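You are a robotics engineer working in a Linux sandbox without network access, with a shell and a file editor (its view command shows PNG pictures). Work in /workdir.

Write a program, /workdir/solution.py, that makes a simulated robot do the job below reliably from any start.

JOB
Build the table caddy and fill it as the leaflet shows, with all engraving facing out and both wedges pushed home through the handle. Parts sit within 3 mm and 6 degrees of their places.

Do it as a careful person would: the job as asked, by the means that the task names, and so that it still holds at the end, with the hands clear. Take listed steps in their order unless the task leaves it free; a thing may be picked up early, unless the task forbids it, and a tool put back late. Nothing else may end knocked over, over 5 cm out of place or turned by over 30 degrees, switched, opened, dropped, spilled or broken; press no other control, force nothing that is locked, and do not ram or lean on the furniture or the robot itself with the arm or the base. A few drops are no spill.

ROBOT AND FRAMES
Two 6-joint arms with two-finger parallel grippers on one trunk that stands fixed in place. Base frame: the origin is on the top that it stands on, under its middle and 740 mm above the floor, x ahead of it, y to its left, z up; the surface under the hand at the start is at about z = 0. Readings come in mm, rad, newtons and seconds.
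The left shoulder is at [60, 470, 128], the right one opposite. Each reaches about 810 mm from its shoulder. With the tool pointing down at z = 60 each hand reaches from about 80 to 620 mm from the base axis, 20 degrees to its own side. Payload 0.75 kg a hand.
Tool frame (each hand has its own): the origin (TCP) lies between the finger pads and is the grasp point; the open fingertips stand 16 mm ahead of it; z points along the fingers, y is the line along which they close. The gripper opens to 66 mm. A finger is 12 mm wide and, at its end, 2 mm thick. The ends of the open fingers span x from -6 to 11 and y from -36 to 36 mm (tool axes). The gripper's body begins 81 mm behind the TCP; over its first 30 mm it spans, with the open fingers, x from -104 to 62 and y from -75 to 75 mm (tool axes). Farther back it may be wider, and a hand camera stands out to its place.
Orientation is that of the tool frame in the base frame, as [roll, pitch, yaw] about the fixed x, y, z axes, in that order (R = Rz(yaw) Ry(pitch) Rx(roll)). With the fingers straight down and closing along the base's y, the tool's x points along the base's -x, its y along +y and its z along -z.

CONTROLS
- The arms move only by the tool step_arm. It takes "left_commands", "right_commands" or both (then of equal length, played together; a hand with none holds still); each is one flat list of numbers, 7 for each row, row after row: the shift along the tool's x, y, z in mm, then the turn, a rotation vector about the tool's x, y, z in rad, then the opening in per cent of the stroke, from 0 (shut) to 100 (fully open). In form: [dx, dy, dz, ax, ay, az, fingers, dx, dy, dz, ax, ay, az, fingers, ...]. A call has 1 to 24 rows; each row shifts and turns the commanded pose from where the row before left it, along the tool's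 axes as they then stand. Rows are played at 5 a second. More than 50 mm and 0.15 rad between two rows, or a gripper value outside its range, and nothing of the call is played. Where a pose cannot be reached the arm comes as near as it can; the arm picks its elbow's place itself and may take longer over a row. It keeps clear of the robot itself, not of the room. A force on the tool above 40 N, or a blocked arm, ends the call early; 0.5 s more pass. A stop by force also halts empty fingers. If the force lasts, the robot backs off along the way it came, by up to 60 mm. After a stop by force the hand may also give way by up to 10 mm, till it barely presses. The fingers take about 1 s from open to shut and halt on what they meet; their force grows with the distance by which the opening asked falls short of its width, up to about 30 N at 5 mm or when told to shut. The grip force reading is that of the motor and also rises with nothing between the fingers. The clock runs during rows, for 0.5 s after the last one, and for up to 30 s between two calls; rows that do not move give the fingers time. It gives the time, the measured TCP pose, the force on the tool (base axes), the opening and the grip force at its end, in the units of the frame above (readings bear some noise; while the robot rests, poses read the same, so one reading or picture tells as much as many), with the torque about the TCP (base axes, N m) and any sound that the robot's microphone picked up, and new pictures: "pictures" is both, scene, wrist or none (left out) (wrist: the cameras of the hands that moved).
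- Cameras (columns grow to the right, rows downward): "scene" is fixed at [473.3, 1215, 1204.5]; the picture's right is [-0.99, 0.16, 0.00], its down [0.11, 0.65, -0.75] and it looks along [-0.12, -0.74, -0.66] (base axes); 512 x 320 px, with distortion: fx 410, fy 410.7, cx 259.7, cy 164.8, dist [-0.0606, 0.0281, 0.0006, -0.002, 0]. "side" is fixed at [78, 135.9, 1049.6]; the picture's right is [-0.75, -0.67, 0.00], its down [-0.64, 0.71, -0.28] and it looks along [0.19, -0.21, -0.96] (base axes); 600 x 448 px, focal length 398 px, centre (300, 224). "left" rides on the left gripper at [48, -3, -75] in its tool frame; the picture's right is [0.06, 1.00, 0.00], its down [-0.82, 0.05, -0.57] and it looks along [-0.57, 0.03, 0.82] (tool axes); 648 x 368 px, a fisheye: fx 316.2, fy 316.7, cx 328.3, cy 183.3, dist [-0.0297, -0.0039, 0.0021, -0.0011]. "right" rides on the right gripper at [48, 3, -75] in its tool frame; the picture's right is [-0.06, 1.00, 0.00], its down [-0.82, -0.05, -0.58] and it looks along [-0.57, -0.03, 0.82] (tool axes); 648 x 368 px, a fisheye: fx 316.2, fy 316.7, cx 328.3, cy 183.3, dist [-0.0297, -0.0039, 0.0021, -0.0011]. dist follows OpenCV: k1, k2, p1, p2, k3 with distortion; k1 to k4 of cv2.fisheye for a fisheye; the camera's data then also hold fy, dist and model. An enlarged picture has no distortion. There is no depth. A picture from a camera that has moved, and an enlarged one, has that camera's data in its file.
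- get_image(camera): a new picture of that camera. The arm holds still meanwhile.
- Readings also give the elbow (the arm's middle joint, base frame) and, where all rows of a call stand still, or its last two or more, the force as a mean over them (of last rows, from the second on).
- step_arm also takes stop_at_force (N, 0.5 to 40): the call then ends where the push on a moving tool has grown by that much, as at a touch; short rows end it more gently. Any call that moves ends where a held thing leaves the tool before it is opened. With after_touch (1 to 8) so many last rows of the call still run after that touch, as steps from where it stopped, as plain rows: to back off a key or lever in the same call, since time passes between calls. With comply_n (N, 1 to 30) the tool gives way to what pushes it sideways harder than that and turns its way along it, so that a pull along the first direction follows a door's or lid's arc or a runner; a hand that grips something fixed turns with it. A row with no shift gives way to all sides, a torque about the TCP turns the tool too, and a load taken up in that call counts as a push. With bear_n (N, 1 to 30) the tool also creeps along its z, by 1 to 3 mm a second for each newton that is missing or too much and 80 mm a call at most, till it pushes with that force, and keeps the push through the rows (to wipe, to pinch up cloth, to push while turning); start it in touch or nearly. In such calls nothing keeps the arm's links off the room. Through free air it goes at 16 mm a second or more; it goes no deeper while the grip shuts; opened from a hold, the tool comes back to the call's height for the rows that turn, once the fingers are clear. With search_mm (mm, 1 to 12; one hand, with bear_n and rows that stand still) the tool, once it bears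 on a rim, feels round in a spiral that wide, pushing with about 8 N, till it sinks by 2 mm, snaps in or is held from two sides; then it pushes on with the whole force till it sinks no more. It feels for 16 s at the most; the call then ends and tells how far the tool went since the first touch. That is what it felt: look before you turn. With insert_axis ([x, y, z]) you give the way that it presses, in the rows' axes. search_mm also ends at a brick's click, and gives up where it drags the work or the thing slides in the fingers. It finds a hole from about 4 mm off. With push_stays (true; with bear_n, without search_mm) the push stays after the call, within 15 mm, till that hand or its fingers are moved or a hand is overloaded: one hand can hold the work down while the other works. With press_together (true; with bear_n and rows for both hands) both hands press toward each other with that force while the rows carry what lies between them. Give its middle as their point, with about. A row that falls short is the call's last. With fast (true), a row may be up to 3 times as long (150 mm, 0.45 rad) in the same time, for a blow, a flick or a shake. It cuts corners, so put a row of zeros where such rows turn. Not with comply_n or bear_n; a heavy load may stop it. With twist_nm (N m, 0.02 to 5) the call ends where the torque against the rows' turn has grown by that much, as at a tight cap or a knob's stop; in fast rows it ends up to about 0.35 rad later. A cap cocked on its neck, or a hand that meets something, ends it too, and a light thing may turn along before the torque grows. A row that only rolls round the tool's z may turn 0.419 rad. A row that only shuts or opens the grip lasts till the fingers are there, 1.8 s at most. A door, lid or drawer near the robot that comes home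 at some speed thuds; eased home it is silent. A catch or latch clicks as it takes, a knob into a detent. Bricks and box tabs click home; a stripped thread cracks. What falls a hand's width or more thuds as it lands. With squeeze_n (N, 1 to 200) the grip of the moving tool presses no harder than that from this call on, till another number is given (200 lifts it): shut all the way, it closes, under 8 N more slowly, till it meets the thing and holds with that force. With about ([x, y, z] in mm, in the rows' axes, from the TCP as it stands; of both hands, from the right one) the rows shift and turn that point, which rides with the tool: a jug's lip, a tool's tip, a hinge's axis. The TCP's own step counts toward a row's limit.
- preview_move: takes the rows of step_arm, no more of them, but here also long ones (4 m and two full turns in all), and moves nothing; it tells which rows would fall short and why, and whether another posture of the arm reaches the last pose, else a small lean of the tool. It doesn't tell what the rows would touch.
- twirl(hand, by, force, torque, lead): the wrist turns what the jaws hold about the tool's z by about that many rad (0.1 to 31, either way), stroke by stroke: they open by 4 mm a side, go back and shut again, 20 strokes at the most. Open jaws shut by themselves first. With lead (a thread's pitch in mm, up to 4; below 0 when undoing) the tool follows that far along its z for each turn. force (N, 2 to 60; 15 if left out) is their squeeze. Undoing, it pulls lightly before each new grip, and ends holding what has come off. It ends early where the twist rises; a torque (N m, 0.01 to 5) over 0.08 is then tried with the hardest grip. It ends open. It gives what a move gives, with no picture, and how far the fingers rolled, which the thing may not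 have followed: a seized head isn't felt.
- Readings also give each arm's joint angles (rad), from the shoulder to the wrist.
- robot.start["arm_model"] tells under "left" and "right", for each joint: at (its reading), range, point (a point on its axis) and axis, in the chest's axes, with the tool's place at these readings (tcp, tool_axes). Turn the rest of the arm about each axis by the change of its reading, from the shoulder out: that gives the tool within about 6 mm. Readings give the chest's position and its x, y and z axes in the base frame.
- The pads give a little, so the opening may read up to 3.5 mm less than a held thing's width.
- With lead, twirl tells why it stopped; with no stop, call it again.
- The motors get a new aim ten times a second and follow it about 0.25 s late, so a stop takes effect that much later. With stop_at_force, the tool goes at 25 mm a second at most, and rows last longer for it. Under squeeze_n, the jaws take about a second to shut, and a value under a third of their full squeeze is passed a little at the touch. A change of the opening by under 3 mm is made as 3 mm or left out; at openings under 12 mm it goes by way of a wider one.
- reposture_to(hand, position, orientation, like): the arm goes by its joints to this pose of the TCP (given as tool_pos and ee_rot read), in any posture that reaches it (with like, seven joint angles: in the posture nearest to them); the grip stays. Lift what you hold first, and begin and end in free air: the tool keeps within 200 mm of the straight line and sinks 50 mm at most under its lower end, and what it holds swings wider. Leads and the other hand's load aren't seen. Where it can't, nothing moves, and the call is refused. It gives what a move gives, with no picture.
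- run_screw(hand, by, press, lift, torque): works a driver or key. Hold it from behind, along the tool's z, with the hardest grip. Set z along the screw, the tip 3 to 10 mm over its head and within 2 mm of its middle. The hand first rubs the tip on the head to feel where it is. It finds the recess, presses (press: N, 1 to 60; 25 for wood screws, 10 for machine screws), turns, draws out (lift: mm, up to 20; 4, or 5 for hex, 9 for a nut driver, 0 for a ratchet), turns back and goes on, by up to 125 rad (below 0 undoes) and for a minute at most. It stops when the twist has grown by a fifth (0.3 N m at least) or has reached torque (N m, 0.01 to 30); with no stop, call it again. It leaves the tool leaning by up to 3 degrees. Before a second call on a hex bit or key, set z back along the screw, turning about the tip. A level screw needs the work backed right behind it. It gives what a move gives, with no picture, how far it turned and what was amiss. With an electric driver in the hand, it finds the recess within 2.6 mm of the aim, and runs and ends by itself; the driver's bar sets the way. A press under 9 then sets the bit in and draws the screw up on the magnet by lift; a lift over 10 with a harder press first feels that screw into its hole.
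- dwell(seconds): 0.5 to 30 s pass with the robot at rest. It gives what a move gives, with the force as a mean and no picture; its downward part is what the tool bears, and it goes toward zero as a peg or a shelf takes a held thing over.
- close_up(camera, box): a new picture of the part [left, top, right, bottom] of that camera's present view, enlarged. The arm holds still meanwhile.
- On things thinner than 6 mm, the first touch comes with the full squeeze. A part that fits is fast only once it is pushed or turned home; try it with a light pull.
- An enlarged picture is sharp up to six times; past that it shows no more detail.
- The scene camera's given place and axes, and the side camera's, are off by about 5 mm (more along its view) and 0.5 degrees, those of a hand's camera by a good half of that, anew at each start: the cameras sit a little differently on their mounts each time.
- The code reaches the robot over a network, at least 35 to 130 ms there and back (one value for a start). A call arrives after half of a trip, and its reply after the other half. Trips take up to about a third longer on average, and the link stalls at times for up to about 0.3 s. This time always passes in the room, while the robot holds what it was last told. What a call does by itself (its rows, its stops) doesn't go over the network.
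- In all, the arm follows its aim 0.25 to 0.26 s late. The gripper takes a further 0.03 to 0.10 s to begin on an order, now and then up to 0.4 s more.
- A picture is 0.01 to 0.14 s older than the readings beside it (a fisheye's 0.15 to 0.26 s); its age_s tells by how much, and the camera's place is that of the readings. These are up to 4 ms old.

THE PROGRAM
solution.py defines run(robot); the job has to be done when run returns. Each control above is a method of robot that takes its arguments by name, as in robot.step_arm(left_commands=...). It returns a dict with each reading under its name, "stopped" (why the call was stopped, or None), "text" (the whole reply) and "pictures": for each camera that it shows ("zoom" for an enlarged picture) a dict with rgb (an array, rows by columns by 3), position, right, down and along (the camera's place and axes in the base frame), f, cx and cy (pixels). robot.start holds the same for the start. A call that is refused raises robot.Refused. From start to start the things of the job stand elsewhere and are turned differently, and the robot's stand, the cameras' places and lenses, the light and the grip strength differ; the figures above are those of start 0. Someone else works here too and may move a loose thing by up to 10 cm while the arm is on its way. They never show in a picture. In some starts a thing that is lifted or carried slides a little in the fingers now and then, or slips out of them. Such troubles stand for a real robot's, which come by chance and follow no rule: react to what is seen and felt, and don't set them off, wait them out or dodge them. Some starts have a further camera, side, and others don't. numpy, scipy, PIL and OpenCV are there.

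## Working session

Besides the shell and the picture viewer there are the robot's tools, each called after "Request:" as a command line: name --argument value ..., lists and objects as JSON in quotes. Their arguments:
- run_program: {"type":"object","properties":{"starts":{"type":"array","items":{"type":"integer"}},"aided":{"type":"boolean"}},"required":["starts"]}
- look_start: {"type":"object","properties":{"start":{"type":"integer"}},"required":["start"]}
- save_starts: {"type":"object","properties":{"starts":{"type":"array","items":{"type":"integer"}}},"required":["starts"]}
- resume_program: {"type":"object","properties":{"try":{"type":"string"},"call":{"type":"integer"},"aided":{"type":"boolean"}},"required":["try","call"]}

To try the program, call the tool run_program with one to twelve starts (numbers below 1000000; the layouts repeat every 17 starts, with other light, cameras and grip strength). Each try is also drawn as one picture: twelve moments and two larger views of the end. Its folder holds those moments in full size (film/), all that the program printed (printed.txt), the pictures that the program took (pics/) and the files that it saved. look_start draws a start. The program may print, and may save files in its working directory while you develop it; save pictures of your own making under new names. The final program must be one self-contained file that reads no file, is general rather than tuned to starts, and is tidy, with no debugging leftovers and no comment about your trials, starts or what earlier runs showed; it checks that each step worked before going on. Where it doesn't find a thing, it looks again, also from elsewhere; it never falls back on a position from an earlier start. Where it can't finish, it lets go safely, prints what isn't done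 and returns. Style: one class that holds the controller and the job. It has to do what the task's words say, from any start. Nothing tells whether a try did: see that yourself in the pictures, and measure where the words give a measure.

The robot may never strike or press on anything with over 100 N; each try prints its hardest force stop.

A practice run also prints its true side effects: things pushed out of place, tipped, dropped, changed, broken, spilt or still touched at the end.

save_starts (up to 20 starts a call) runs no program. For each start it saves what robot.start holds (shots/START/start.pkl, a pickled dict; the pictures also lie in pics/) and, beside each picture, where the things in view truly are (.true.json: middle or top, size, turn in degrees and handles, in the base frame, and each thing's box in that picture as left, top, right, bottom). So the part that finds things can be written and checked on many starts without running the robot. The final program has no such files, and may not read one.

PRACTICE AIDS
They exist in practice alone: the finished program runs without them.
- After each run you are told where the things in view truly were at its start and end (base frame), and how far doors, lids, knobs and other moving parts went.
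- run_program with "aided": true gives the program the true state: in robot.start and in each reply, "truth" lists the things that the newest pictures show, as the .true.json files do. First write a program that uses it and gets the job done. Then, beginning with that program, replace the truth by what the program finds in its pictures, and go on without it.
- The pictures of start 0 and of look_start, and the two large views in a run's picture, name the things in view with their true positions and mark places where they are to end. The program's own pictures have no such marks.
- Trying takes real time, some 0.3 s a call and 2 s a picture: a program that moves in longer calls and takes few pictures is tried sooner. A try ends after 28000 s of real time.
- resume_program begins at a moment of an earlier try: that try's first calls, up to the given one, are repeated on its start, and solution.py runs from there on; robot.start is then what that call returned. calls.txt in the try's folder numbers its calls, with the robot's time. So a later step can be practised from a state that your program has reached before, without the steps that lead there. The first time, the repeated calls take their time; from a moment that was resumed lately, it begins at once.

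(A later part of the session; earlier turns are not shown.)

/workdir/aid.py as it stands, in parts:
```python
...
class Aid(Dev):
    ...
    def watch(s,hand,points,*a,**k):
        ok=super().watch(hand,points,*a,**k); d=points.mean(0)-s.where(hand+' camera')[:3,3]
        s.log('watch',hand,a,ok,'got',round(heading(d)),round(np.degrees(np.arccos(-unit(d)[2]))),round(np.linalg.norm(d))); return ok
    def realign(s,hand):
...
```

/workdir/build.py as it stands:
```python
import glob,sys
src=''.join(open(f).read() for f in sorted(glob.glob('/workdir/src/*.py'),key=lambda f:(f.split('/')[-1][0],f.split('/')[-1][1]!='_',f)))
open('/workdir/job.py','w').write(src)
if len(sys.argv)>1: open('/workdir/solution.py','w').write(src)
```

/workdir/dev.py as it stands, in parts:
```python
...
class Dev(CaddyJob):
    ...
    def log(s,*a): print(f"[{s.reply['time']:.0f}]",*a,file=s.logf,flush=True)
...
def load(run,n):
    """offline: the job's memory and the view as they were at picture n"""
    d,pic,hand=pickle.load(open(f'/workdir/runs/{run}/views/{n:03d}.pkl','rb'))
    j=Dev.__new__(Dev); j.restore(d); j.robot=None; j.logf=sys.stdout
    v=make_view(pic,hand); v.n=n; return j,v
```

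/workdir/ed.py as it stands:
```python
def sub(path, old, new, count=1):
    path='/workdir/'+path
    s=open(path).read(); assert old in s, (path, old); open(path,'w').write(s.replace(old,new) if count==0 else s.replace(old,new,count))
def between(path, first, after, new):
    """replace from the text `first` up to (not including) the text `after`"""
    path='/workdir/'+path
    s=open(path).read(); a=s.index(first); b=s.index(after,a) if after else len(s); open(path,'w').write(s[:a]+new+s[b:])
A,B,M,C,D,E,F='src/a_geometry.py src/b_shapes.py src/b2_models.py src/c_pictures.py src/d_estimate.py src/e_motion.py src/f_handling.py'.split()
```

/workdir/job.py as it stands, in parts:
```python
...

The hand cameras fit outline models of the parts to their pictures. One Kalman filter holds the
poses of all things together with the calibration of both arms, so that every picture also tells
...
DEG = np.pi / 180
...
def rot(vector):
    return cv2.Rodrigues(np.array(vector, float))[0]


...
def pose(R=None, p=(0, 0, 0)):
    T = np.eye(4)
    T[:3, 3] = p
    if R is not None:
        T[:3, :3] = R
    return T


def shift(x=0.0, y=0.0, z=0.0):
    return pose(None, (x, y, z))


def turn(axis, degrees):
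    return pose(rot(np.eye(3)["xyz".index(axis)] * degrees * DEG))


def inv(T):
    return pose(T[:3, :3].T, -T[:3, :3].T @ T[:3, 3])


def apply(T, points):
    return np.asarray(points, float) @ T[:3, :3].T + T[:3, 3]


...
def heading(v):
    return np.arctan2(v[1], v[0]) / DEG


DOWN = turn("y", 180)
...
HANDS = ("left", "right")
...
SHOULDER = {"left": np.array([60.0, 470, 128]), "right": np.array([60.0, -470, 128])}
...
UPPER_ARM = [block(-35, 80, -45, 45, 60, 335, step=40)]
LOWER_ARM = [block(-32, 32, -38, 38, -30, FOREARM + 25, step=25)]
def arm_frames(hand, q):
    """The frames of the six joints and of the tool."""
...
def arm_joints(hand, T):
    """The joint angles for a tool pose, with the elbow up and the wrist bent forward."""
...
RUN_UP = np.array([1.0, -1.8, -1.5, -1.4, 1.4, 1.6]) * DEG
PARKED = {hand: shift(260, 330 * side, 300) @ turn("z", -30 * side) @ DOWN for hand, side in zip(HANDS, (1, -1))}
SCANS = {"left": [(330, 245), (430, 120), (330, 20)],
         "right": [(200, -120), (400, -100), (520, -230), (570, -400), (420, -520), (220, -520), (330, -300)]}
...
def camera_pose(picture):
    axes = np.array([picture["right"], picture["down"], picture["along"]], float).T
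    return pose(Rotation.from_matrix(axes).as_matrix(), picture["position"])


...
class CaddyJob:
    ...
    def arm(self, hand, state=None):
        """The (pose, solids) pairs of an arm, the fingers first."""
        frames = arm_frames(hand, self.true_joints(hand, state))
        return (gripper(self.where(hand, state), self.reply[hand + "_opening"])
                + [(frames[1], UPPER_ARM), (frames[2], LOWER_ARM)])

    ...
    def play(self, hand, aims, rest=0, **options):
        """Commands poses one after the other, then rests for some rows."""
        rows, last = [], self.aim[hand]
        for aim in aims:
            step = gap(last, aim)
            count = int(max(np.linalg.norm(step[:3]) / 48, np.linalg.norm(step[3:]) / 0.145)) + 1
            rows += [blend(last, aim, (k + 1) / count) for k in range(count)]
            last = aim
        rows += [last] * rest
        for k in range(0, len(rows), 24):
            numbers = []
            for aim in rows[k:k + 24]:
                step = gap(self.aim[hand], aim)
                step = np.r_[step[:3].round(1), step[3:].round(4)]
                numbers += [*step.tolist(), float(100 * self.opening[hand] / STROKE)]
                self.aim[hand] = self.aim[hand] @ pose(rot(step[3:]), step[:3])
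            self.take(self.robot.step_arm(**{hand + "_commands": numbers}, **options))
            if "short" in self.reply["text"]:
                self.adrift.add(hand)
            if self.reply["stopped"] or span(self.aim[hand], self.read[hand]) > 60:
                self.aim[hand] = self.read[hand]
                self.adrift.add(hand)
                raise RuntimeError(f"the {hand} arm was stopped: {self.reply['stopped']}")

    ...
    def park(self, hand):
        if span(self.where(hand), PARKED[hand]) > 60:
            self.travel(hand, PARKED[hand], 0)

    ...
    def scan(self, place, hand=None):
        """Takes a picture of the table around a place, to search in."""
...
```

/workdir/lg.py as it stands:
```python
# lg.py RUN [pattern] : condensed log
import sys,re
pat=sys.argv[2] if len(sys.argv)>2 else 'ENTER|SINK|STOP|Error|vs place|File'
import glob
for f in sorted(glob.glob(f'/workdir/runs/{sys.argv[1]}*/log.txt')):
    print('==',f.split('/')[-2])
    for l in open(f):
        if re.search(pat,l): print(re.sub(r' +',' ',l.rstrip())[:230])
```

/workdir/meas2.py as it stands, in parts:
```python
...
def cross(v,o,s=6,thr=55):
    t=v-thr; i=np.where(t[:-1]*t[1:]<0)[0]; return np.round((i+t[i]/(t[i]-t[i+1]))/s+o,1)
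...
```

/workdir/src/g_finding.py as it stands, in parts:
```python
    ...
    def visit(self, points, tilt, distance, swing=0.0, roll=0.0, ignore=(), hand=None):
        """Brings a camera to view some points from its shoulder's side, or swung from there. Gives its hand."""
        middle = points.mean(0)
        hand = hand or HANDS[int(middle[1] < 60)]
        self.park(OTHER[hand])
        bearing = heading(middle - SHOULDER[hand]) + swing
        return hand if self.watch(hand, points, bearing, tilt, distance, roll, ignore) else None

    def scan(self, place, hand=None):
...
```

Request:
run_program --starts '[2,7,13,3]'

```text
start 2: the program ran to its end; ended at 3 s after 1 calls; force stops 0; side effects: none; picture: runs/037_start2/film.png
truly, at the start (base frame, mm): caddy base middle [246.0, -108.0, 5.0], turned 177.0 degrees; caddy end wall middle [240.0, 245.0, 40.0], turned -90.0 degrees; engraved caddy wall middle [350.0, 245.0, 37.0], turned -90.0 degrees; caddy end wall middle [295.0, 245.0, 40.0], turned -90.0 degrees; engraved caddy wall middle [405.0, 245.0, 37.0], turned -90.0 degrees; caddy handle middle [460.0, 245.0, 75.0], turned -90.0 degrees; ketchup bottle middle [427.0, -200.0, 73.0], turned 3.0 degrees; mustard bottle middle [447.0, -294.0, 73.0], turned -135.0 degrees; salt shaker middle [198.0, -488.0, 44.0], turned 79.0 degrees; pepper shaker middle [519.0, -356.0, 44.0], turned -3.0 degrees; toothpick dispenser middle [553.0, -485.0, 44.0], turned -138.0 degrees; caddy deck middle [261.0, -254.0, 22.0], turned -103.0 degrees; caddy wedge middle [445.0, -37.0, 24.0], turned -90.0 degrees; caddy wedge middle [445.0, -102.0, 24.0], turned -90.0 degrees; menu plaque middle [445.0, 50.0, 64.0], turned -90.0 degrees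; caddy leaflet middle [609.0, 30.0, 133.0], turned -89.0 degrees
truly, at the end (base frame, mm): caddy base middle [246.0, -108.0, 5.0], turned 177.0 degrees; caddy end wall middle [240.0, 245.0, 40.0], turned -90.0 degrees; engraved caddy wall middle [350.0, 245.0, 37.0], turned -90.0 degrees; caddy end wall middle [295.0, 245.0, 40.0], turned -90.0 degrees; engraved caddy wall middle [405.0, 245.0, 37.0], turned -90.0 degrees; caddy handle middle [460.0, 245.0, 75.0], turned -90.0 degrees; ketchup bottle middle [427.0, -200.0, 73.0], turned 3.0 degrees; mustard bottle middle [447.0, -294.0, 73.0], turned -135.0 degrees; salt shaker middle [198.0, -488.0, 44.0], turned 79.0 degrees; pepper shaker middle [519.0, -356.0, 44.0], turned -3.0 degrees; toothpick dispenser middle [553.0, -485.0, 44.0], turned -138.0 degrees; caddy deck middle [261.0, -254.0, 22.0], turned -103.0 degrees; caddy wedge middle [445.0, -37.0, 24.0], turned -90.0 degrees; caddy wedge middle [445.0, -102.0, 24.0], turned -90.0 degrees; menu plaque middle [445.0, 50.0, 64.0], turned -90.0 degrees; caddy leaflet middle [609.0, 30.0, 133.0], turned -89.0 degrees

start 7: the program ran to its end; ended at 2 s after 1 calls; force stops 0; side effects: none; picture: runs/037_start7/film.png
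truly, at the start (base frame, mm): caddy base middle [195.0, 27.0, 5.0], turned -22.0 degrees; caddy end wall middle [240.0, 295.0, 40.0], turned -90.0 degrees; engraved caddy wall middle [350.0, 295.0, 37.0], turned -90.0 degrees; caddy end wall middle [295.0, 295.0, 40.0], turned -90.0 degrees; engraved caddy wall middle [405.0, 295.0, 37.0], turned -90.0 degrees; caddy handle middle [460.0, 295.0, 75.0], turned -90.0 degrees; ketchup bottle middle [631.0, -218.0, 73.0], turned 4.0 degrees; mustard bottle middle [393.0, -60.0, 73.0], turned 88.0 degrees; salt shaker middle [488.0, -155.0, 44.0], turned -13.0 degrees; pepper shaker middle [195.0, -203.0, 44.0], turned -85.0 degrees; toothpick dispenser middle [413.0, -338.0, 44.0], turned -73.0 degrees; caddy deck middle [315.0, -240.0, 23.0], turned -90.0 degrees; caddy wedge middle [445.0, 13.0, 24.0], turned -90.0 degrees; caddy wedge middle [445.0, -52.0, 24.0], turned -90.0 degrees; menu plaque middle [445.0, 100.0, 64.0], turned -90.0 degrees; caddy leaflet middle [604.0, 106.0, 133.0], turned -92.0 degrees
truly, at the end (base frame, mm): caddy base middle [195.0, 27.0, 5.0], turned -22.0 degrees; caddy end wall middle [240.0, 295.0, 40.0], turned -90.0 degrees; engraved caddy wall middle [350.0, 295.0, 37.0], turned -90.0 degrees; caddy end wall middle [295.0, 295.0, 40.0], turned -90.0 degrees; engraved caddy wall middle [405.0, 295.0, 37.0], turned -90.0 degrees; caddy handle middle [460.0, 295.0, 75.0], turned -90.0 degrees; ketchup bottle middle [631.0, -218.0, 73.0], turned 4.0 degrees; mustard bottle middle [393.0, -60.0, 73.0], turned 88.0 degrees; salt shaker middle [488.0, -155.0, 44.0], turned -13.0 degrees; pepper shaker middle [195.0, -203.0, 44.0], turned -85.0 degrees; toothpick dispenser middle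 [413.0, -338.0, 44.0], turned -73.0 degrees; caddy deck middle [315.0, -240.0, 23.0], turned -90.0 degrees; caddy wedge middle [445.0, 13.0, 24.0], turned -90.0 degrees; caddy wedge middle [445.0, -52.0, 24.0], turned -90.0 degrees; menu plaque middle [445.0, 100.0, 64.0], turned -90.0 degrees; caddy leaflet middle [604.0, 106.0, 133.0], turned -92.0 degrees

start 13: the program ran to its end; ended at 3 s after 1 calls; force stops 0; side effects: none; picture: runs/037_start13/film.png
truly, at the start (base frame, mm): caddy base middle [256.0, -44.0, 5.0], turned 106.0 degrees; caddy end wall middle [240.0, 245.0, 40.0], turned -90.0 degrees; engraved caddy wall middle [350.0, 245.0, 37.0], turned -90.0 degrees; caddy end wall middle [295.0, 245.0, 40.0], turned -90.0 degrees; engraved caddy wall middle [405.0, 245.0, 37.0], turned -90.0 degrees; caddy handle middle [460.0, 245.0, 75.0], turned -90.0 degrees; ketchup bottle middle [459.0, -411.0, 73.0], turned 154.0 degrees; mustard bottle middle [417.0, -564.0, 21.0], turned 146.0 degrees; salt shaker middle [415.0, -329.0, 44.0], turned -177.0 degrees; pepper shaker middle [459.0, -570.0, 44.0], turned -15.0 degrees; toothpick dispenser middle [116.0, -261.0, 44.0], turned -95.0 degrees; caddy deck middle [315.0, -290.0, 23.0], turned -90.0 degrees; caddy wedge middle [445.0, -37.0, 24.0], turned -90.0 degrees; caddy wedge middle [445.0, -102.0, 24.0], turned -90.0 degrees; menu plaque middle [445.0, 50.0, 64.0], turned -90.0 degrees; caddy leaflet middle [613.0, -41.0, 133.0], turned -90.0 degrees
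truly, at the end (base frame, mm): caddy base middle [256.0, -44.0, 5.0], turned 106.0 degrees; caddy end wall middle [240.0, 245.0, 40.0], turned -90.0 degrees; engraved caddy wall middle [350.0, 245.0, 37.0], turned -90.0 degrees; caddy end wall middle [295.0, 245.0, 40.0], turned -90.0 degrees; engraved caddy wall middle [405.0, 245.0, 37.0], turned -90.0 degrees; caddy handle middle [460.0, 245.0, 75.0], turned -90.0 degrees; ketchup bottle middle [459.0, -411.0, 73.0], turned 154.0 degrees; mustard bottle middle [417.0, -564.0, 21.0], turned 146.0 degrees; salt shaker middle [415.0, -329.0, 44.0], turned -177.0 degrees; pepper shaker middle [459.0, -570.0, 44.0], turned -15.0 degrees; toothpick dispenser middle [116.0, -261.0, 44.0], turned -95.0 degrees; caddy deck middle [315.0, -290.0, 23.0], turned -90.0 degrees; caddy wedge middle [445.0, -37.0, 24.0], turned -90.0 degrees; caddy wedge middle [445.0, -102.0, 24.0], turned -90.0 degrees; menu plaque middle [445.0, 50.0, 64.0], turned -90.0 degrees; caddy leaflet middle [613.0, -41.0, 133.0], turned -90.0 degrees

start 3: the program ran to its end; ended at 2 s after 1 calls; force stops 0; side effects: none; picture: runs/037_start3/film.png
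truly, at the start (base frame, mm): caddy base middle [194.0, -79.0, 5.0], turned -29.0 degrees; caddy end wall middle [190.0, 195.0, 40.0], turned -90.0 degrees; engraved caddy wall middle [300.0, 195.0, 37.0], turned -90.0 degrees; caddy end wall middle [245.0, 195.0, 40.0], turned -90.0 degrees; engraved caddy wall middle [355.0, 195.0, 37.0], turned -90.0 degrees; caddy handle middle [410.0, 195.0, 75.0], turned -90.0 degrees; ketchup bottle middle [201.0, -594.0, 73.0], turned -132.0 degrees; mustard bottle middle [383.0, -552.0, 73.0], turned 131.0 degrees; salt shaker middle [566.0, -514.0, 44.0], turned 27.0 degrees; pepper shaker middle [414.0, -239.0, 44.0], turned 66.0 degrees; toothpick dispenser middle [531.0, -310.0, 44.0], turned -9.0 degrees; caddy deck middle [265.0, -340.0, 23.0], turned -90.0 degrees; caddy wedge middle [395.0, -87.0, 24.0], turned -90.0 degrees; caddy wedge middle [395.0, -152.0, 24.0], turned -90.0 degrees; menu plaque middle [395.0, 0.0, 64.0], turned -90.0 degrees; folded orange t-shirt middle [279.0, 833.0, 52.0], turned -90.0 degrees
truly, at the end (base frame, mm): caddy base middle [194.0, -79.0, 5.0], turned -29.0 degrees; caddy end wall middle [190.0, 195.0, 40.0], turned -90.0 degrees; engraved caddy wall middle [300.0, 195.0, 37.0], turned -90.0 degrees; caddy end wall middle [245.0, 195.0, 40.0], turned -90.0 degrees; engraved caddy wall middle [355.0, 195.0, 37.0], turned -90.0 degrees; caddy handle middle [410.0, 195.0, 75.0], turned -90.0 degrees; ketchup bottle middle [201.0, -594.0, 73.0], turned -132.0 degrees; mustard bottle middle [383.0, -552.0, 73.0], turned 131.0 degrees; salt shaker middle [566.0, -514.0, 44.0], turned 27.0 degrees; pepper shaker middle [414.0, -239.0, 44.0], turned 66.0 degrees; toothpick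 dispenser middle [531.0, -310.0, 44.0], turned -9.0 degrees; caddy deck middle [265.0, -340.0, 23.0], turned -90.0 degrees; caddy wedge middle [395.0, -87.0, 24.0], turned -90.0 degrees; caddy wedge middle [395.0, -152.0, 24.0], turned -90.0 degrees; menu plaque middle [395.0, 0.0, 64.0], turned -90.0 degrees
```

```bash
cd /workdir; tail -n 12 runs/037_start2/log.txt | cut -c1-200; tail -n 5 runs/037_start7/log.txt | cut -c1-200
```

```text
    self.park(hand)
    ~~~~~~~~~^^^^^^
  File "/workdir/job.py", line 1129, in park
    self.travel(hand, PARKED[hand], 0)
    ~~~~~~~~~~~^^^^^^^^^^^^^^^^^^^^^^^
  File "/workdir/job.py", line 1105, in travel
    raise RuntimeError(f"no free way for the {hand} arm")
RuntimeError: no free way for the right arm

[3] left off [0. 0. 0. 0. 0. 0.] flex [1.  0.6 6.  6. ] mount [0. 0. 0. 0. 0. 0.] +- [3. 3. 3.] play [0. 0. 0. 0. 0. 0.]
[3] right off [0. 0. 0. 0. 0. 0.] flex [1.  0.6 6.  6. ] mount [0. 0. 0. 0. 0. 0.] +- [3. 3. 3.] play [0. 0. 0. 0. 0. 0.]
[3] MARK surveyed call 1
RuntimeError: no free way for the right arm

[2] left off [0. 0. 0. 0. 0. 0.] flex [1.  0.6 6.  6. ] mount [0. 0. 0. 0. 0. 0.] +- [3. 3. 3.] play [0. 0. 0. 0. 0. 0.]
[2] right off [0. 0. 0. 0. 0. 0.] flex [1.  0.6 6.  6. ] mount [0. 0. 0. 0. 0. 0.] +- [3. 3. 3.] play [0. 0. 0. 0. 0. 0.]
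[2] MARK surveyed call 1
```

```bash
cd /workdir; cat > t.py <<'E'
from dev import *
import pickle
for T in [PARKED['right']]+[shift(x,y,z)@turn('z',a)@DOWN for x,y,z,a in ((300,-350,300,25),(330,-380,300,20),(350,-380,280,15),(330,-257,278,0),(330,-400,320,15))]:
    q=arm_joints('right',T); f=arm_frames('right',q)
    print(T[:3,3],np.degrees(q).round(),apply(f[1],UPPER_ARM[0].points)[:,1].min().round(),apply(f[2],LOWER_ARM[0].points)[:,1].min().round())
for s in range(34):
    st=pickle.load(open(f'shots/{s}/start.pkl','rb'))
    out=[]
    for h in HANDS:
        T=pose(Rotation.from_euler('xyz',st[h+'_ee_rot']).as_matrix(),st[h+'_tool_pos']); f=arm_frames(h,arm_joints(h,T))
        out+=[T[:3,3].round(),min(apply(f[1],UPPER_ARM[0].points)[:,1].min(),apply(f[2],LOWER_ARM[0].points)[:,1].min()).round()]
    if s<18: print(s,*out)
E
python3 t.py
```

```text
[ 260. -330.  300.] [ 35. -20.  97.  -0. 103.   5.] -592.0 -549.0
[ 300. -350.  300.] [ 27. -16.  93.  -0. 103.   2.] -566.0 -531.0
[ 330. -380.  300.] [ 18. -13.  90.   0. 103.  -2.] -547.0 -520.0
[ 350. -380.  280.] [ 17. -10.  91.  -0.  99.   2.] -540.0 -514.0
[ 330. -257.  278.] [38. -2. 83. -0. 99. 38.] -535.0 -492.0
[ 330. -400.  320.] [ 15. -13.  86.   0. 107.  -0.] -541.0 -518.0
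0 [342.  83. 208.] 34.0 [ 330. -257.  278.] -533.0
1 [338. 100. 208.] 52.0 [ 375. -182.  210.] -516.0
2 [288.  20. 254.] -34.0 [ 375. -289.  250.] -526.0
3 [395. 471. 202.] 425.0 [ 319. -440.  303.] -529.0
4 [322. 145. 248.] 95.0 [ 323. -141.  262.] -513.0
5 [347.  61. 208.] 11.0 [ 405. -317.  253.] -523.0
6 [334. 112. 209.] 64.0 [ 327. -130.  209.] -512.0
7 [378. 176. 209.] 127.0 [ 318. -152.  210.] -517.0
8 [349.  43. 208.] -9.0 [ 298. -295.  324.] -557.0
9 [287.  16. 208.] -33.0 [ 325. -262.  275.] -537.0
10 [394. 469. 202.] 425.0 [ 244. -373.  315.] -592.0
11 [336. 106. 209.] 58.0 [ 285. -209.  288.] -530.0
12 [281.  66. 270.] 15.0 [ 293. -197.  292.] -524.0
13 [287.   0. 208.] -50.0 [ 306. -323.  242.] -565.0
14 [395. 471. 205.] 425.0 [ 369. -308.  211.] -529.0
15 [287. -13. 207.] -66.0 [ 365. -403.  244.] -532.0
16 [344.  74. 208.] 24.0 [ 392. -271.  210.] -523.0
17 [345.  69. 208.] 19.0 [ 327. -260.  231.] -538.0
```

```bash
cd /workdir; python3 - <<'E'
from ed import *
sub(M,'shift(260, 330 * side, 300) @ turn("z", -30 * side)','shift(330, 380 * side, 300) @ turn("z", -20 * side)')
E
python3 build.py; cat > fake.py <<'E'
# a kinematic stand-in for the robot, to catch plain errors before a try: ideal arm, blank pictures
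import pickle,numpy as np
from job import *
class Fake:
    class Refused(Exception): pass
    def __init__(s,n):
        s.start=pickle.load(open(f'/workdir/shots/{n}/start.pkl','rb')); s.r={k:v for k,v in s.start.items() if k!='pictures'}
        s.T={h:pose(Rotation.from_euler('xyz',s.r[h+'_ee_rot']).as_matrix(),s.r[h+'_tool_pos']) for h in HANDS}
        s.mount={h:inv(s.T[h])@camera_pose(s.start['pictures'][h]) for h in HANDS}
    def reply(s):
        r=dict(s.r,stopped=None,text='')
        for h in HANDS: r[h+'_tool_pos']=s.T[h][:3,3].copy(); r[h+'_ee_rot']=Rotation.from_matrix(s.T[h][:3,:3]).as_euler('xyz')
        return r
    def step_arm(s,**k):
        for h in HANDS:
            for row in np.reshape(k.get(h+'_commands',[]),(-1,7)):
                s.T[h]=s.T[h]@pose(rot(row[3:6]),row[:3]); s.r[h+'_opening']=row[6]*.66; s.r['time']+=.2
        return s.reply()
    def reposture_to(s,**k): return s.reply()
    def get_image(s,camera):
        C=s.T[camera]@s.mount[camera]
        return {'pictures':{camera:dict(s.start['pictures'][camera],position=C[:3,3],right=C[:3,0],down=C[:3,1],along=C[:3,2])}}
    def close_up(s,camera,box): return {'pictures':{'zoom':s.get_image(camera)['pictures'][camera]}}
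E
cat > t.py <<'E'
import os; os.makedirs('/tmp/w',exist_ok=True); os.chdir('/tmp/w')
import sys; sys.path.insert(0,'/workdir')
from aid import *; from fake import Fake
for n in (10,2):
    j=Aid(Fake(n)); j.logf=sys.stdout
    for h in HANDS: j.park(h)
    for h in HANDS:
        for p in SCANS[h]: j.scan(p,h)
E
python3 t.py 2>&1 | grep -v fit | cut -c1-150
```

```text
[4] watch left (np.float64(-39.80557109226519), 20, 350, 0.0, ['left camera', 'right camera']) True got -40 20 350
[4] scan 1 ((330, 245), 'left')
[6] watch left (np.float64(-43.40885972880541), 20, 350, 0.0, ['left camera', 'right camera']) True got -48 24 348
[6] scan 2 ((430, 120), 'left')
[7] watch left (np.float64(-59.03624346792648), 20, 350, 0.0, ['left camera', 'right camera']) True got -54 24 357
[7] scan 3 ((330, 20), 'left')
[13] watch right (np.float64(68.19859051364818), 20, 350, 0.0, ['left camera', 'right camera']) True got 64 17 343
[13] scan 4 ((200, -120), 'right')
[15] watch right (np.float64(47.41950921665634), 20, 350, 0.0, ['left camera', 'right camera']) True got 52 22 346
[15] scan 5 ((400, -100), 'right')
[20] watch right (np.float64(27.5528115767178), 20, 350, 0.0, ['left camera', 'right camera']) True got 0 27 423
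[20] scan 6 ((520, -230), 'right')
[24] watch right (np.float64(7.815293546766876), 20, 350, 0.0, ['left camera', 'right camera']) True got 23 28 322
[24] scan 7 ((570, -400), 'right')
[26] watch right (np.float64(-7.907162702958458), 20, 350, 0.0, ['left camera', 'right camera']) True got -21 27 326
[26] scan 8 ((420, -520), 'right')
[26] watch right (np.float64(-17.35402463626132), 20, 350, 0.0, ['left camera', 'right camera']) False got -138 16 301
[30] watch right (np.float64(32.19573393471325), 20, 350, 0.0, ['left camera', 'right camera']) True got 37 8 347
[30] scan 9 ((330, -300), 'right')
[7] watch left (np.float64(-39.80557109226519), 20, 350, 0.0, ['left camera', 'right camera']) True got -40 20 350
[7] scan 1 ((330, 245), 'left')
[9] watch left (np.float64(-43.40885972880541), 20, 350, 0.0, ['left camera', 'right camera']) True got -48 24 348
[9] scan 2 ((430, 120), 'left')
[10] watch left (np.float64(-59.03624346792648), 20, 350, 0.0, ['left camera', 'right camera']) True got -54 24 357
[10] scan 3 ((330, 20), 'left')
[16] watch right (np.float64(68.19859051364818), 20, 350, 0.0, ['left camera', 'right camera']) True got 73 17 346
[16] scan 4 ((200, -120), 'right')
[18] watch right (np.float64(47.41950921665634), 20, 350, 0.0, ['left camera', 'right camera']) True got 48 24 348
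[18] scan 5 ((400, -100), 'right')
[21] watch right (np.float64(27.5528115767178), 20, 350, 0.0, ['left camera', 'right camera']) True got 35 28 414
[21] scan 6 ((520, -230), 'right')
[26] watch right (np.float64(7.815293546766876), 20, 350, 0.0, ['left camera', 'right camera']) True got 14 31 430
[26] scan 7 ((570, -400), 'right')
[27] watch right (np.float64(-7.907162702958458), 20, 350, 0.0, ['left camera', 'right camera']) True got -21 27 357
[27] scan 8 ((420, -520), 'right')
[32] watch right (np.float64(-17.35402463626132), 20, 350, 0.0, ['left camera', 'right camera']) True got -121 24 405
[32] scan 9 ((220, -520), 'right')
[37] watch right (np.float64(32.19573393471325), 20, 350, 0.0, ['left camera', 'right camera']) True got 26 12 329
[37] scan 10 ((330, -300), 'right')
```

```bash
cd /workdir; python3 - <<'E'
from ed import *
G='src/g_finding.py'
sub(G,'''        bearing = heading(middle - SHOULDER[hand]) + swing
        return hand if self.watch(hand, points, bearing, tilt, distance, roll, ignore) else None
''','''        outward, ahead = ((p - SHOULDER[hand]) * [1, 1, 0] for p in (middle, PARKED[hand][:3, 3]))
        far, short = np.linalg.norm(outward), distance * np.sin(tilt * DEG)
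        needed = np.arccos(np.clip((far ** 2 + short ** 2 - 230 ** 2) / (2 * far * short), -1, 1)) / DEG
        bearing = heading(outward) + swing + np.copysign(needed, np.cross(ahead, outward)[2]) * (swing == 0)
        return hand if self.watch(hand, points, bearing, tilt, distance, roll, ignore) else None
''')
sub('aid.py',"s.log('watch',hand,a,ok,","s.log('watch',hand,[round(float(x)) for x in a[:4]],ok,")
E
python3 build.py; python3 t.py 2>&1 | grep watch | cut -c1-150 | head -10
```

```text
[4] watch left [-40, 20, 350, 0] True got -40 20 350
[6] watch left [-43, 20, 350, 0] True got -48 24 348
[7] watch left [-59, 20, 350, 0] True got -54 24 357
[13] watch right [68, 20, 350, 0] True got 64 17 343
[15] watch right [47, 20, 350, 0] True got 52 22 346
[20] watch right [28, 20, 350, 0] True got 0 27 423
[24] watch right [8, 20, 350, 0] True got 23 28 322
[26] watch right [-8, 20, 350, 0] True got -21 27 326
[31] watch right [-122, 20, 350, 0] True got -124 27 369
[39] watch right [66, 20, 350, 0] True got 73 21 333
```

Request:
run_program --starts '[2,7,13,3]' --aided true

```text
start 2: the program ran to its end; ended at 313 s after 117 calls; force stops 0; side effects: none; picture: runs/038_start2/film.png
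truly, at the start (base frame, mm): caddy base middle [246.0, -108.0, 5.0], turned 177.0 degrees; caddy end wall middle [240.0, 245.0, 40.0], turned -90.0 degrees; engraved caddy wall middle [350.0, 245.0, 37.0], turned -90.0 degrees; caddy end wall middle [295.0, 245.0, 40.0], turned -90.0 degrees; engraved caddy wall middle [405.0, 245.0, 37.0], turned -90.0 degrees; caddy handle middle [460.0, 245.0, 75.0], turned -90.0 degrees; ketchup bottle middle [427.0, -200.0, 73.0], turned 3.0 degrees; mustard bottle middle [447.0, -294.0, 73.0], turned -135.0 degrees; salt shaker middle [198.0, -488.0, 44.0], turned 79.0 degrees; pepper shaker middle [519.0, -356.0, 44.0], turned -3.0 degrees; toothpick dispenser middle [553.0, -485.0, 44.0], turned -138.0 degrees; caddy deck middle [261.0, -254.0, 22.0], turned -103.0 degrees; caddy wedge middle [445.0, -37.0, 24.0], turned -90.0 degrees; caddy wedge middle [445.0, -102.0, 24.0], turned -90.0 degrees; menu plaque middle [445.0, 50.0, 64.0], turned -90.0 degrees; caddy leaflet middle [609.0, 30.0, 133.0], turned -89.0 degrees
truly, at the end (base frame, mm): caddy base middle [246.0, -108.0, 5.0], turned 177.0 degrees; caddy end wall middle [240.0, 245.0, 40.0], turned -90.0 degrees; engraved caddy wall middle [350.0, 245.0, 37.0], turned -90.0 degrees; caddy end wall middle [295.0, 245.0, 40.0], turned -90.0 degrees; engraved caddy wall middle [405.0, 245.0, 37.0], turned -90.0 degrees; caddy handle middle [460.0, 245.0, 75.0], turned -90.0 degrees; ketchup bottle middle [427.0, -200.0, 73.0], turned 3.0 degrees; mustard bottle middle [447.0, -294.0, 73.0], turned -135.0 degrees; salt shaker middle [198.0, -488.0, 44.0], turned 79.0 degrees; pepper shaker middle [519.0, -356.0, 44.0], turned -3.0 degrees; toothpick dispenser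 middle [553.0, -485.0, 44.0], turned -138.0 degrees; caddy deck middle [261.0, -254.0, 22.0], turned -103.0 degrees; caddy wedge middle [445.0, -37.0, 24.0], turned -90.0 degrees; caddy wedge middle [445.0, -102.0, 24.0], turned -90.0 degrees; menu plaque middle [445.0, 50.0, 64.0], turned -90.0 degrees; caddy leaflet middle [609.0, 30.0, 133.0], turned -89.0 degrees

start 7: the program ran to its end; ended at 331 s after 126 calls; force stops 0; side effects: none; picture: runs/038_start7/film.png
truly, at the start (base frame, mm): caddy base middle [195.0, 27.0, 5.0], turned -22.0 degrees; caddy end wall middle [240.0, 295.0, 40.0], turned -90.0 degrees; engraved caddy wall middle [350.0, 295.0, 37.0], turned -90.0 degrees; caddy end wall middle [295.0, 295.0, 40.0], turned -90.0 degrees; engraved caddy wall middle [405.0, 295.0, 37.0], turned -90.0 degrees; caddy handle middle [460.0, 295.0, 75.0], turned -90.0 degrees; ketchup bottle middle [631.0, -218.0, 73.0], turned 4.0 degrees; mustard bottle middle [393.0, -60.0, 73.0], turned 88.0 degrees; salt shaker middle [488.0, -155.0, 44.0], turned -13.0 degrees; pepper shaker middle [195.0, -203.0, 44.0], turned -85.0 degrees; toothpick dispenser middle [413.0, -338.0, 44.0], turned -73.0 degrees; caddy deck middle [315.0, -240.0, 23.0], turned -90.0 degrees; caddy wedge middle [445.0, 13.0, 24.0], turned -90.0 degrees; caddy wedge middle [445.0, -52.0, 24.0], turned -90.0 degrees; menu plaque middle [445.0, 100.0, 64.0], turned -90.0 degrees; caddy leaflet middle [604.0, 106.0, 133.0], turned -92.0 degrees
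truly, at the end (base frame, mm): caddy base middle [195.0, 27.0, 5.0], turned -22.0 degrees; caddy end wall middle [240.0, 295.0, 40.0], turned -90.0 degrees; engraved caddy wall middle [350.0, 295.0, 37.0], turned -90.0 degrees; caddy end wall middle [295.0, 295.0, 40.0], turned -90.0 degrees; engraved caddy wall middle [405.0, 295.0, 37.0], turned -90.0 degrees; caddy handle middle [460.0, 295.0, 75.0], turned -90.0 degrees; ketchup bottle middle [631.0, -218.0, 73.0], turned 4.0 degrees; mustard bottle middle [393.0, -60.0, 73.0], turned 88.0 degrees; salt shaker middle [488.0, -155.0, 44.0], turned -13.0 degrees; pepper shaker middle [195.0, -203.0, 44.0], turned -85.0 degrees; toothpick dispenser middle [413.0, -338.0, 44.0], turned -73.0 degrees; caddy deck middle [315.0, -240.0, 23.0], turned -90.0 degrees; caddy wedge middle [445.0, 13.0, 24.0], turned -90.0 degrees; caddy wedge middle [445.0, -52.0, 24.0], turned -90.0 degrees; menu plaque middle [445.0, 100.0, 64.0], turned -90.0 degrees; caddy leaflet middle [604.0, 106.0, 133.0], turned -92.0 degrees

start 13: the program ran to its end; ended at 294 s after 111 calls; force stops 0; side effects: none; picture: runs/038_start13/film.png
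truly, at the start (base frame, mm): caddy base middle [256.0, -44.0, 5.0], turned 106.0 degrees; caddy end wall middle [240.0, 245.0, 40.0], turned -90.0 degrees; engraved caddy wall middle [350.0, 245.0, 37.0], turned -90.0 degrees; caddy end wall middle [295.0, 245.0, 40.0], turned -90.0 degrees; engraved caddy wall middle [405.0, 245.0, 37.0], turned -90.0 degrees; caddy handle middle [460.0, 245.0, 75.0], turned -90.0 degrees; ketchup bottle middle [459.0, -411.0, 73.0], turned 154.0 degrees; mustard bottle middle [417.0, -564.0, 21.0], turned 146.0 degrees; salt shaker middle [415.0, -329.0, 44.0], turned -177.0 degrees; pepper shaker middle [459.0, -570.0, 44.0], turned -15.0 degrees; toothpick dispenser middle [116.0, -261.0, 44.0], turned -95.0 degrees; caddy deck middle [315.0, -290.0, 23.0], turned -90.0 degrees; caddy wedge middle [445.0, -37.0, 24.0], turned -90.0 degrees; caddy wedge middle [445.0, -102.0, 24.0], turned -90.0 degrees; menu plaque middle [445.0, 50.0, 64.0], turned -90.0 degrees; caddy leaflet middle [613.0, -41.0, 133.0], turned -90.0 degrees
truly, at the end (base frame, mm): caddy base middle [256.0, -44.0, 5.0], turned 106.0 degrees; caddy end wall middle [240.0, 245.0, 40.0], turned -90.0 degrees; engraved caddy wall middle [350.0, 245.0, 37.0], turned -90.0 degrees; caddy end wall middle [295.0, 245.0, 40.0], turned -90.0 degrees; engraved caddy wall middle [405.0, 245.0, 37.0], turned -90.0 degrees; caddy handle middle [460.0, 245.0, 75.0], turned -90.0 degrees; ketchup bottle middle [459.0, -411.0, 73.0], turned 154.0 degrees; mustard bottle middle [417.0, -564.0, 21.0], turned 146.0 degrees; salt shaker middle [415.0, -329.0, 44.0], turned -177.0 degrees; pepper shaker middle [459.0, -570.0, 44.0], turned -15.0 degrees; toothpick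 dispenser middle [116.0, -261.0, 44.0], turned -95.0 degrees; caddy deck middle [315.0, -290.0, 23.0], turned -90.0 degrees; caddy wedge middle [445.0, -37.0, 24.0], turned -90.0 degrees; caddy wedge middle [445.0, -102.0, 24.0], turned -90.0 degrees; menu plaque middle [445.0, 50.0, 64.0], turned -90.0 degrees

start 3: the program ran to its end; ended at 243 s after 95 calls; force stops 0; side effects: none; picture: runs/038_start3/film.png
truly, at the start (base frame, mm): caddy base middle [194.0, -79.0, 5.0], turned -29.0 degrees; caddy end wall middle [190.0, 195.0, 40.0], turned -90.0 degrees; engraved caddy wall middle [300.0, 195.0, 37.0], turned -90.0 degrees; caddy end wall middle [245.0, 195.0, 40.0], turned -90.0 degrees; engraved caddy wall middle [355.0, 195.0, 37.0], turned -90.0 degrees; caddy handle middle [410.0, 195.0, 75.0], turned -90.0 degrees; ketchup bottle middle [201.0, -594.0, 73.0], turned -132.0 degrees; mustard bottle middle [383.0, -552.0, 73.0], turned 131.0 degrees; salt shaker middle [566.0, -514.0, 44.0], turned 27.0 degrees; pepper shaker middle [414.0, -239.0, 44.0], turned 66.0 degrees; toothpick dispenser middle [531.0, -310.0, 44.0], turned -9.0 degrees; caddy deck middle [265.0, -340.0, 23.0], turned -90.0 degrees; caddy wedge middle [395.0, -87.0, 24.0], turned -90.0 degrees; caddy wedge middle [395.0, -152.0, 24.0], turned -90.0 degrees; menu plaque middle [395.0, 0.0, 64.0], turned -90.0 degrees; folded orange t-shirt middle [279.0, 833.0, 52.0], turned -90.0 degrees
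truly, at the end (base frame, mm): caddy base middle [194.0, -79.0, 5.0], turned -29.0 degrees; caddy end wall middle [190.0, 195.0, 40.0], turned -90.0 degrees; engraved caddy wall middle [300.0, 195.0, 37.0], turned -90.0 degrees; caddy end wall middle [245.0, 195.0, 40.0], turned -90.0 degrees; engraved caddy wall middle [355.0, 195.0, 37.0], turned -90.0 degrees; caddy handle middle [410.0, 195.0, 75.0], turned -90.0 degrees; ketchup bottle middle [201.0, -594.0, 73.0], turned -132.0 degrees; mustard bottle middle [383.0, -552.0, 73.0], turned 131.0 degrees; salt shaker middle [566.0, -514.0, 44.0], turned 27.0 degrees; pepper shaker middle [414.0, -239.0, 44.0], turned 66.0 degrees; toothpick dispenser middle [531.0, -310.0, 44.0], turned -9.0 degrees; caddy deck middle [265.0, -340.0, 23.0], turned -90.0 degrees; caddy wedge middle [395.0, -87.0, 24.0], turned -90.0 degrees; caddy wedge middle [395.0, -152.0, 24.0], turned -90.0 degrees; menu plaque middle [395.0, 0.0, 64.0], turned -90.0 degrees
```

```bash
cd /workdir; ls runs/038_start2 | head -20 | tr '\n' ' '; python3 lg.py 038 "SEARCH|CONFIRM|Error|File|STOP|FOUND (racks|base)" | sed 's/np.float64//g' | cut -c1-110
```

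```text
calls.txt film film.png log.txt mark_surveyed.pkl pics printed.txt scans.pkl solution.py views == 038_start13
[11] SEARCH base 0.58 [246. -56. 5.] -72 up 1 0.7s
[13] CONFIRM base True [252.2 -47.9 5.4] -71.9 tilt 0.0
[69] SEARCH racks 0.71 [356. 245. 0.] 0 up 3 0.7s
[119] SEARCH leaflet 0.67 [616. -41. 0.] 0 up 10 1.3s
[119] SEARCH deck 0.75 [ 322. -290. 22.] -90 up 10 7.6s
[131] CONFIRM deck True [ 323.1 -287.7 22.7] -89.6 tilt 0.1
[131] SEARCH mustard 0.85 [ 446. -536. 21.] 50 lying 10 1.7s
[137] CONFIRM mustard True [ 429.6 -560.5 21. ] -126.8 tilt 90.0
[137] SEARCH ketchup 0.88 [ 467. -407. 73.] -170 up 10 1.6s
[141] CONFIRM ketchup True [ 470. -408.8 73. ] -170.4 tilt 0.0
[141] SEARCH toothpicks 0.8 [ 133. -268. 44.] 5 up 10 1.8s
[151] CONFIRM toothpicks False [ 132.8 -268.3 43.5] 4.9 tilt 0.0
[171] SEARCH toothpicks 0.71 [ 107. -248. 14.] 143 lying 12 2.2s
[178] CONFIRM toothpicks False [ 106.6 -248.2 13.5] -36.7 tilt 90.0
[191] SEARCH toothpicks 0.42 [ 89. -224. 14.] 128 lying 14 2.4s
[203] CONFIRM toothpicks False [ 89.2 -223.7 13.5] -51.8 tilt 90.0
[218] SEARCH toothpicks 0.38 [ 132. -232. 14.] 66 lying 16 2.7s
[227] CONFIRM toothpicks False [ 131.9 -232.1 13.5] 65.9 tilt 90.0
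[236] SEARCH toothpicks 0.78 [ 132. -266. 44.] 11 up 18 3.4s
[247] CONFIRM toothpicks True [ 115.7 -256.9 43.5] 10.8 tilt 0.0
[247] SEARCH pepper 0.81 [ 631. -252. 17.] -4 lying 18 3.2s
[247] CONFIRM pepper False [ 631.1 -252.3 17. ] -4.4 tilt 90.0
[262] SEARCH pepper 0.84 [ 667. -260. 17.] -9 lying 20 3.7s
[262] CONFIRM pepper False [ 666.8 -259.7 17. ] -9.4 tilt 90.0
[277] SEARCH pepper 0.81 [ 594. -249. 17.] 174 lying 22 3.7s
[286] CONFIRM pepper True [ 584.8 -249.1 17. ] 170.8 tilt 90.0
[286] SEARCH salt 0.93 [ 419. -322. 44.] 104 up 22 3.9s
[294] CONFIRM salt True [ 424. -325.9 44.1] 103.6 tilt 0.0
[294] FOUND base [261.7 -43.3 5.3] -73.3
[294] FOUND racks [353.8 246.9 -0.1] 0.3
== 038_start2
[10] SEARCH base 0.51 [ 237. -106. 5.] 175 up 1 1.0s
[14] CONFIRM base True [ 238.4 -108.4 5.4] 175.1 tilt 0.0
[77] SEARCH racks 0.71 [360. 236. 0.] -1 up 3 0.8s
[125] SEARCH leaflet 0.57 [610. 21. 0.] 2 up 10 1.3s
[125] SEARCH deck 0.52 [ 260. -258. 22.] -105 up 10 7.2s
[136] CONFIRM deck True [ 258.1 -255.3 22. ] -103.4 tilt 12.4
[136] SEARCH mustard 0.76 [ 450. -294. 73.] 122 up 10 1.8s
[143] CONFIRM mustard True [ 443.3 -297.9 73. ] 122.4 tilt 0.0
[143] SEARCH ketchup 0.91 [ 423. -205. 73.] -153 up 10 1.8s
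[147] CONFIRM ketchup True [ 424.7 -203.1 73. ] -153.1 tilt 0.0
[147] SEARCH toothpicks 0.81 [ 543. -486. 44.] 159 up 10 1.8s
[153] CONFIRM toothpicks False [ 542.6 -486. 43.5] 158.5 tilt 0.0
[163] SEARCH toothpicks 0.58 [ 575. -491. 14.] -5 lying 12 2.1s
[174] CONFIRM toothpicks False [ 574.6 -490.8 13.5] -5.0 tilt 90.0
[193] SEARCH toothpicks 0.34 [ 576. -521. 14.] -54 lying 14 2.4s
[201] CONFIRM toothpicks False [ 575.9 -520.9 13.5] -54.2 tilt 90.0
[210] SEARCH toothpicks 0.36 [ 512. -484. 13.] 173 lying 16 2.6s
[218] CONFIRM toothpicks False [ 511.8 -483.6 13.5] 173.1 tilt 90.0
[228] SEARCH toothpicks 0.87 [ 543. -486. 44.] 67 up 18 3.3s
[239] CONFIRM toothpicks False [ 542.8 -486. 43.5] 67.3 tilt 0.0
[249] SEARCH toothpicks 0.53 [ 574. -489. 14.] -2 lying 20 3.3s
[258] CONFIRM toothpicks False [ 573.5 -488.7 13.5] -2.3 tilt 90.0
[275] SEARCH toothpicks 0.41 [ 582. -518. 14.] -44 lying 22 3.6s
[286] CONFIRM toothpicks False [ 582. -517.9 13.5] -43.7 tilt 90.0
[296] SEARCH toothpicks 0.37 [ 544. -516. 14.] -107 lying 24 4.2s
[303] CONFIRM toothpicks False [ 543.5 -516.2 13.5] -107.4 tilt 90.0
 File "solution.py", line 7, in run
 File "/workdir/job.py", line 1597, in survey
 File "/workdir/job.py", line 1542, in find
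 raise RuntimeError(f"the {name} isn't found")
RuntimeError: the toothpicks isn't found
[313] FOUND base [ 244.5 -110.1 5. ] 176.3
[313] FOUND racks [351.1 242.5 0.3] -0.6
== 038_start3
[8] SEARCH base 0.51 [185. -88. 5.] 148 up 1 0.8s
[10] CONFIRM base True [190.3 -83.9 5.4] 149.3 tilt 0.0
[70] SEARCH racks 0.74 [308. 196. 0.] -1 up 3 0.7s
[116] SEARCH leaflet 0.64 [562. -33. 0.] 1 up 10 1.3s
[116] SEARCH deck 0.74 [ 272. -339. 22.] -88 up 10 7.6s
[129] CONFIRM deck True [ 271.8 -337.6 22.3] -89.6 tilt 0.4
[129] SEARCH mustard 0.8 [ 399. -553. 73.] 173 up 10 1.6s
[140] CONFIRM mustard True [ 390.4 -549.4 73. ] 173.3 tilt 0.0
[140] SEARCH ketchup 0.66 [ 216. -594. 73.] 85 up 10 1.8s
[146] CONFIRM ketchup True [ 209.7 -592.2 73. ] 85.4 tilt 0.0
[146] SEARCH toothpicks 0.85 [ 531. -307. 44.] -77 up 10 1.7s
[156] CONFIRM toothpicks False [ 531.2 -307.3 43.5] -77.3 tilt 0.0
[168] SEARCH toothpicks 0.62 [ 561. -317. 14.] -24 lying 12 2.2s
[175] CONFIRM toothpicks False [ 561.5 -316.8 13.5] -23.6 tilt 90.0
[183] SEARCH toothpicks 0.49 [ 555. -286. 14.] 49 lying 14 2.4s
[190] CONFIRM toothpicks False [ 555.1 -285.6 13.5] 48.8 tilt 90.0
[205] SEARCH toothpicks 0.37 [ 585. -288. 14.] 27 lying 16 2.5s
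[213] CONFIRM toothpicks False [ 585.1 -288.1 13.5] 27.2 tilt 90.0
[225] SEARCH toothpicks 0.92 [ 532. -306. 44.] -40 up 18 3.0s
[231] CONFIRM toothpicks True [ 545.7 -303.4 43.5] 139.8 tilt 0.0
[231] SEARCH pepper 0.82 [ 416. -239. 44.] -11 up 18 3.1s
[237] CONFIRM pepper True [ 420.2 -236.1 44. ] 168.9 tilt 0.0
[237] SEARCH salt 0.9 [ 563. -507. 44.] -174 up 18 3.2s
[243] CONFIRM salt True [ 573.4 -509.3 44. ] -174.3 tilt 0.0
[243] FOUND base [198.7 -77.9 4.9] 151.5
[243] FOUND racks [302.7 197. 0.4] 0.4
== 038_start7
[10] SEARCH base 0.58 [198. 40. 5.] 156 up 1 1.1s
[13] CONFIRM base True [195. 32.3 5.4] 155.9 tilt 0.0
[73] SEARCH racks 0.57 [308. 278. 0.] 6 up 3 0.7s
[94] SEARCH racks 0.59 [356. 291. 0.] -2 up 5 1.1s
[149] SEARCH leaflet 0.6 [598. 94. 0.] -3 up 12 1.6s
[149] SEARCH deck 0.81 [ 309. -243. 22.] -91 up 12 9.3s
[165] CONFIRM deck True [ 307.9 -242.4 22.2] -90.4 tilt 0.0
[165] SEARCH mustard 0.7 [394. -70. 73.] -131 up 12 1.9s
[170] CONFIRM mustard True [387.2 -63.3 73. ] 49.0 tilt 0.0
[170] SEARCH ketchup 0.81 [ 617. -222. 73.] -66 up 12 2.1s
[176] CONFIRM ketchup True [ 623.5 -222.9 73. ] -66.2 tilt 0.1
[176] SEARCH toothpicks 0.68 [ 398. -346. 44.] -104 up 12 2.1s
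[182] CONFIRM toothpicks False [ 397.9 -346.2 43.5] -104.3 tilt 0.0
[191] SEARCH toothpicks 0.51 [ 429. -350. 14.] -28 lying 14 2.4s
[197] CONFIRM toothpicks False [ 429. -350. 13.5] -27.5 tilt 90.0
[203] SEARCH toothpicks 0.49 [ 369. -334. 14.] 163 lying 16 2.5s
[209] CONFIRM toothpicks False [ 369.4 -333.7 13.5] 163.5 tilt 90.0
[224] SEARCH toothpicks 0.39 [ 394. -314. 14.] 119 lying 18 3.4s
[233] CONFIRM toothpicks False [ 393.7 -314.3 13.5] -61.3 tilt 90.0
[248] SEARCH toothpicks 0.66 [ 399. -347. 43.] 108 up 20 3.3s
[259] CONFIRM toothpicks False [ 399. -347.1 43.5] 107.8 tilt 0.0
[273] SEARCH toothpicks 0.46 [ 429. -349. 14.] -26 lying 22 3.7s
[286] CONFIRM toothpicks False [ 429.1 -349.2 13.5] -25.7 tilt 90.0
[298] SEARCH toothpicks 0.59 [ 361. -336. 14.] 172 lying 24 4.0s
[307] CONFIRM toothpicks False [ 360.9 -335.7 13.5] 172.2 tilt 90.0
[317] SEARCH toothpicks 0.48 [ 389. -319. 13.] 129 lying 26 4.7s
[325] CONFIRM toothpicks False [ 388.7 -318.7 13.5] 129.1 tilt 90.0
 File "solution.py", line 7, in run
 File "/workdir/job.py", line 1597, in survey
 File "/workdir/job.py", line 1542, in find
 raise RuntimeError(f"the {name} isn't found")
RuntimeError: the toothpicks isn't found
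[331] FOUND base [189.8 25.9 5.2] 157.3
[331] FOUND racks [346.3 292.7 0.1] -0.4
```

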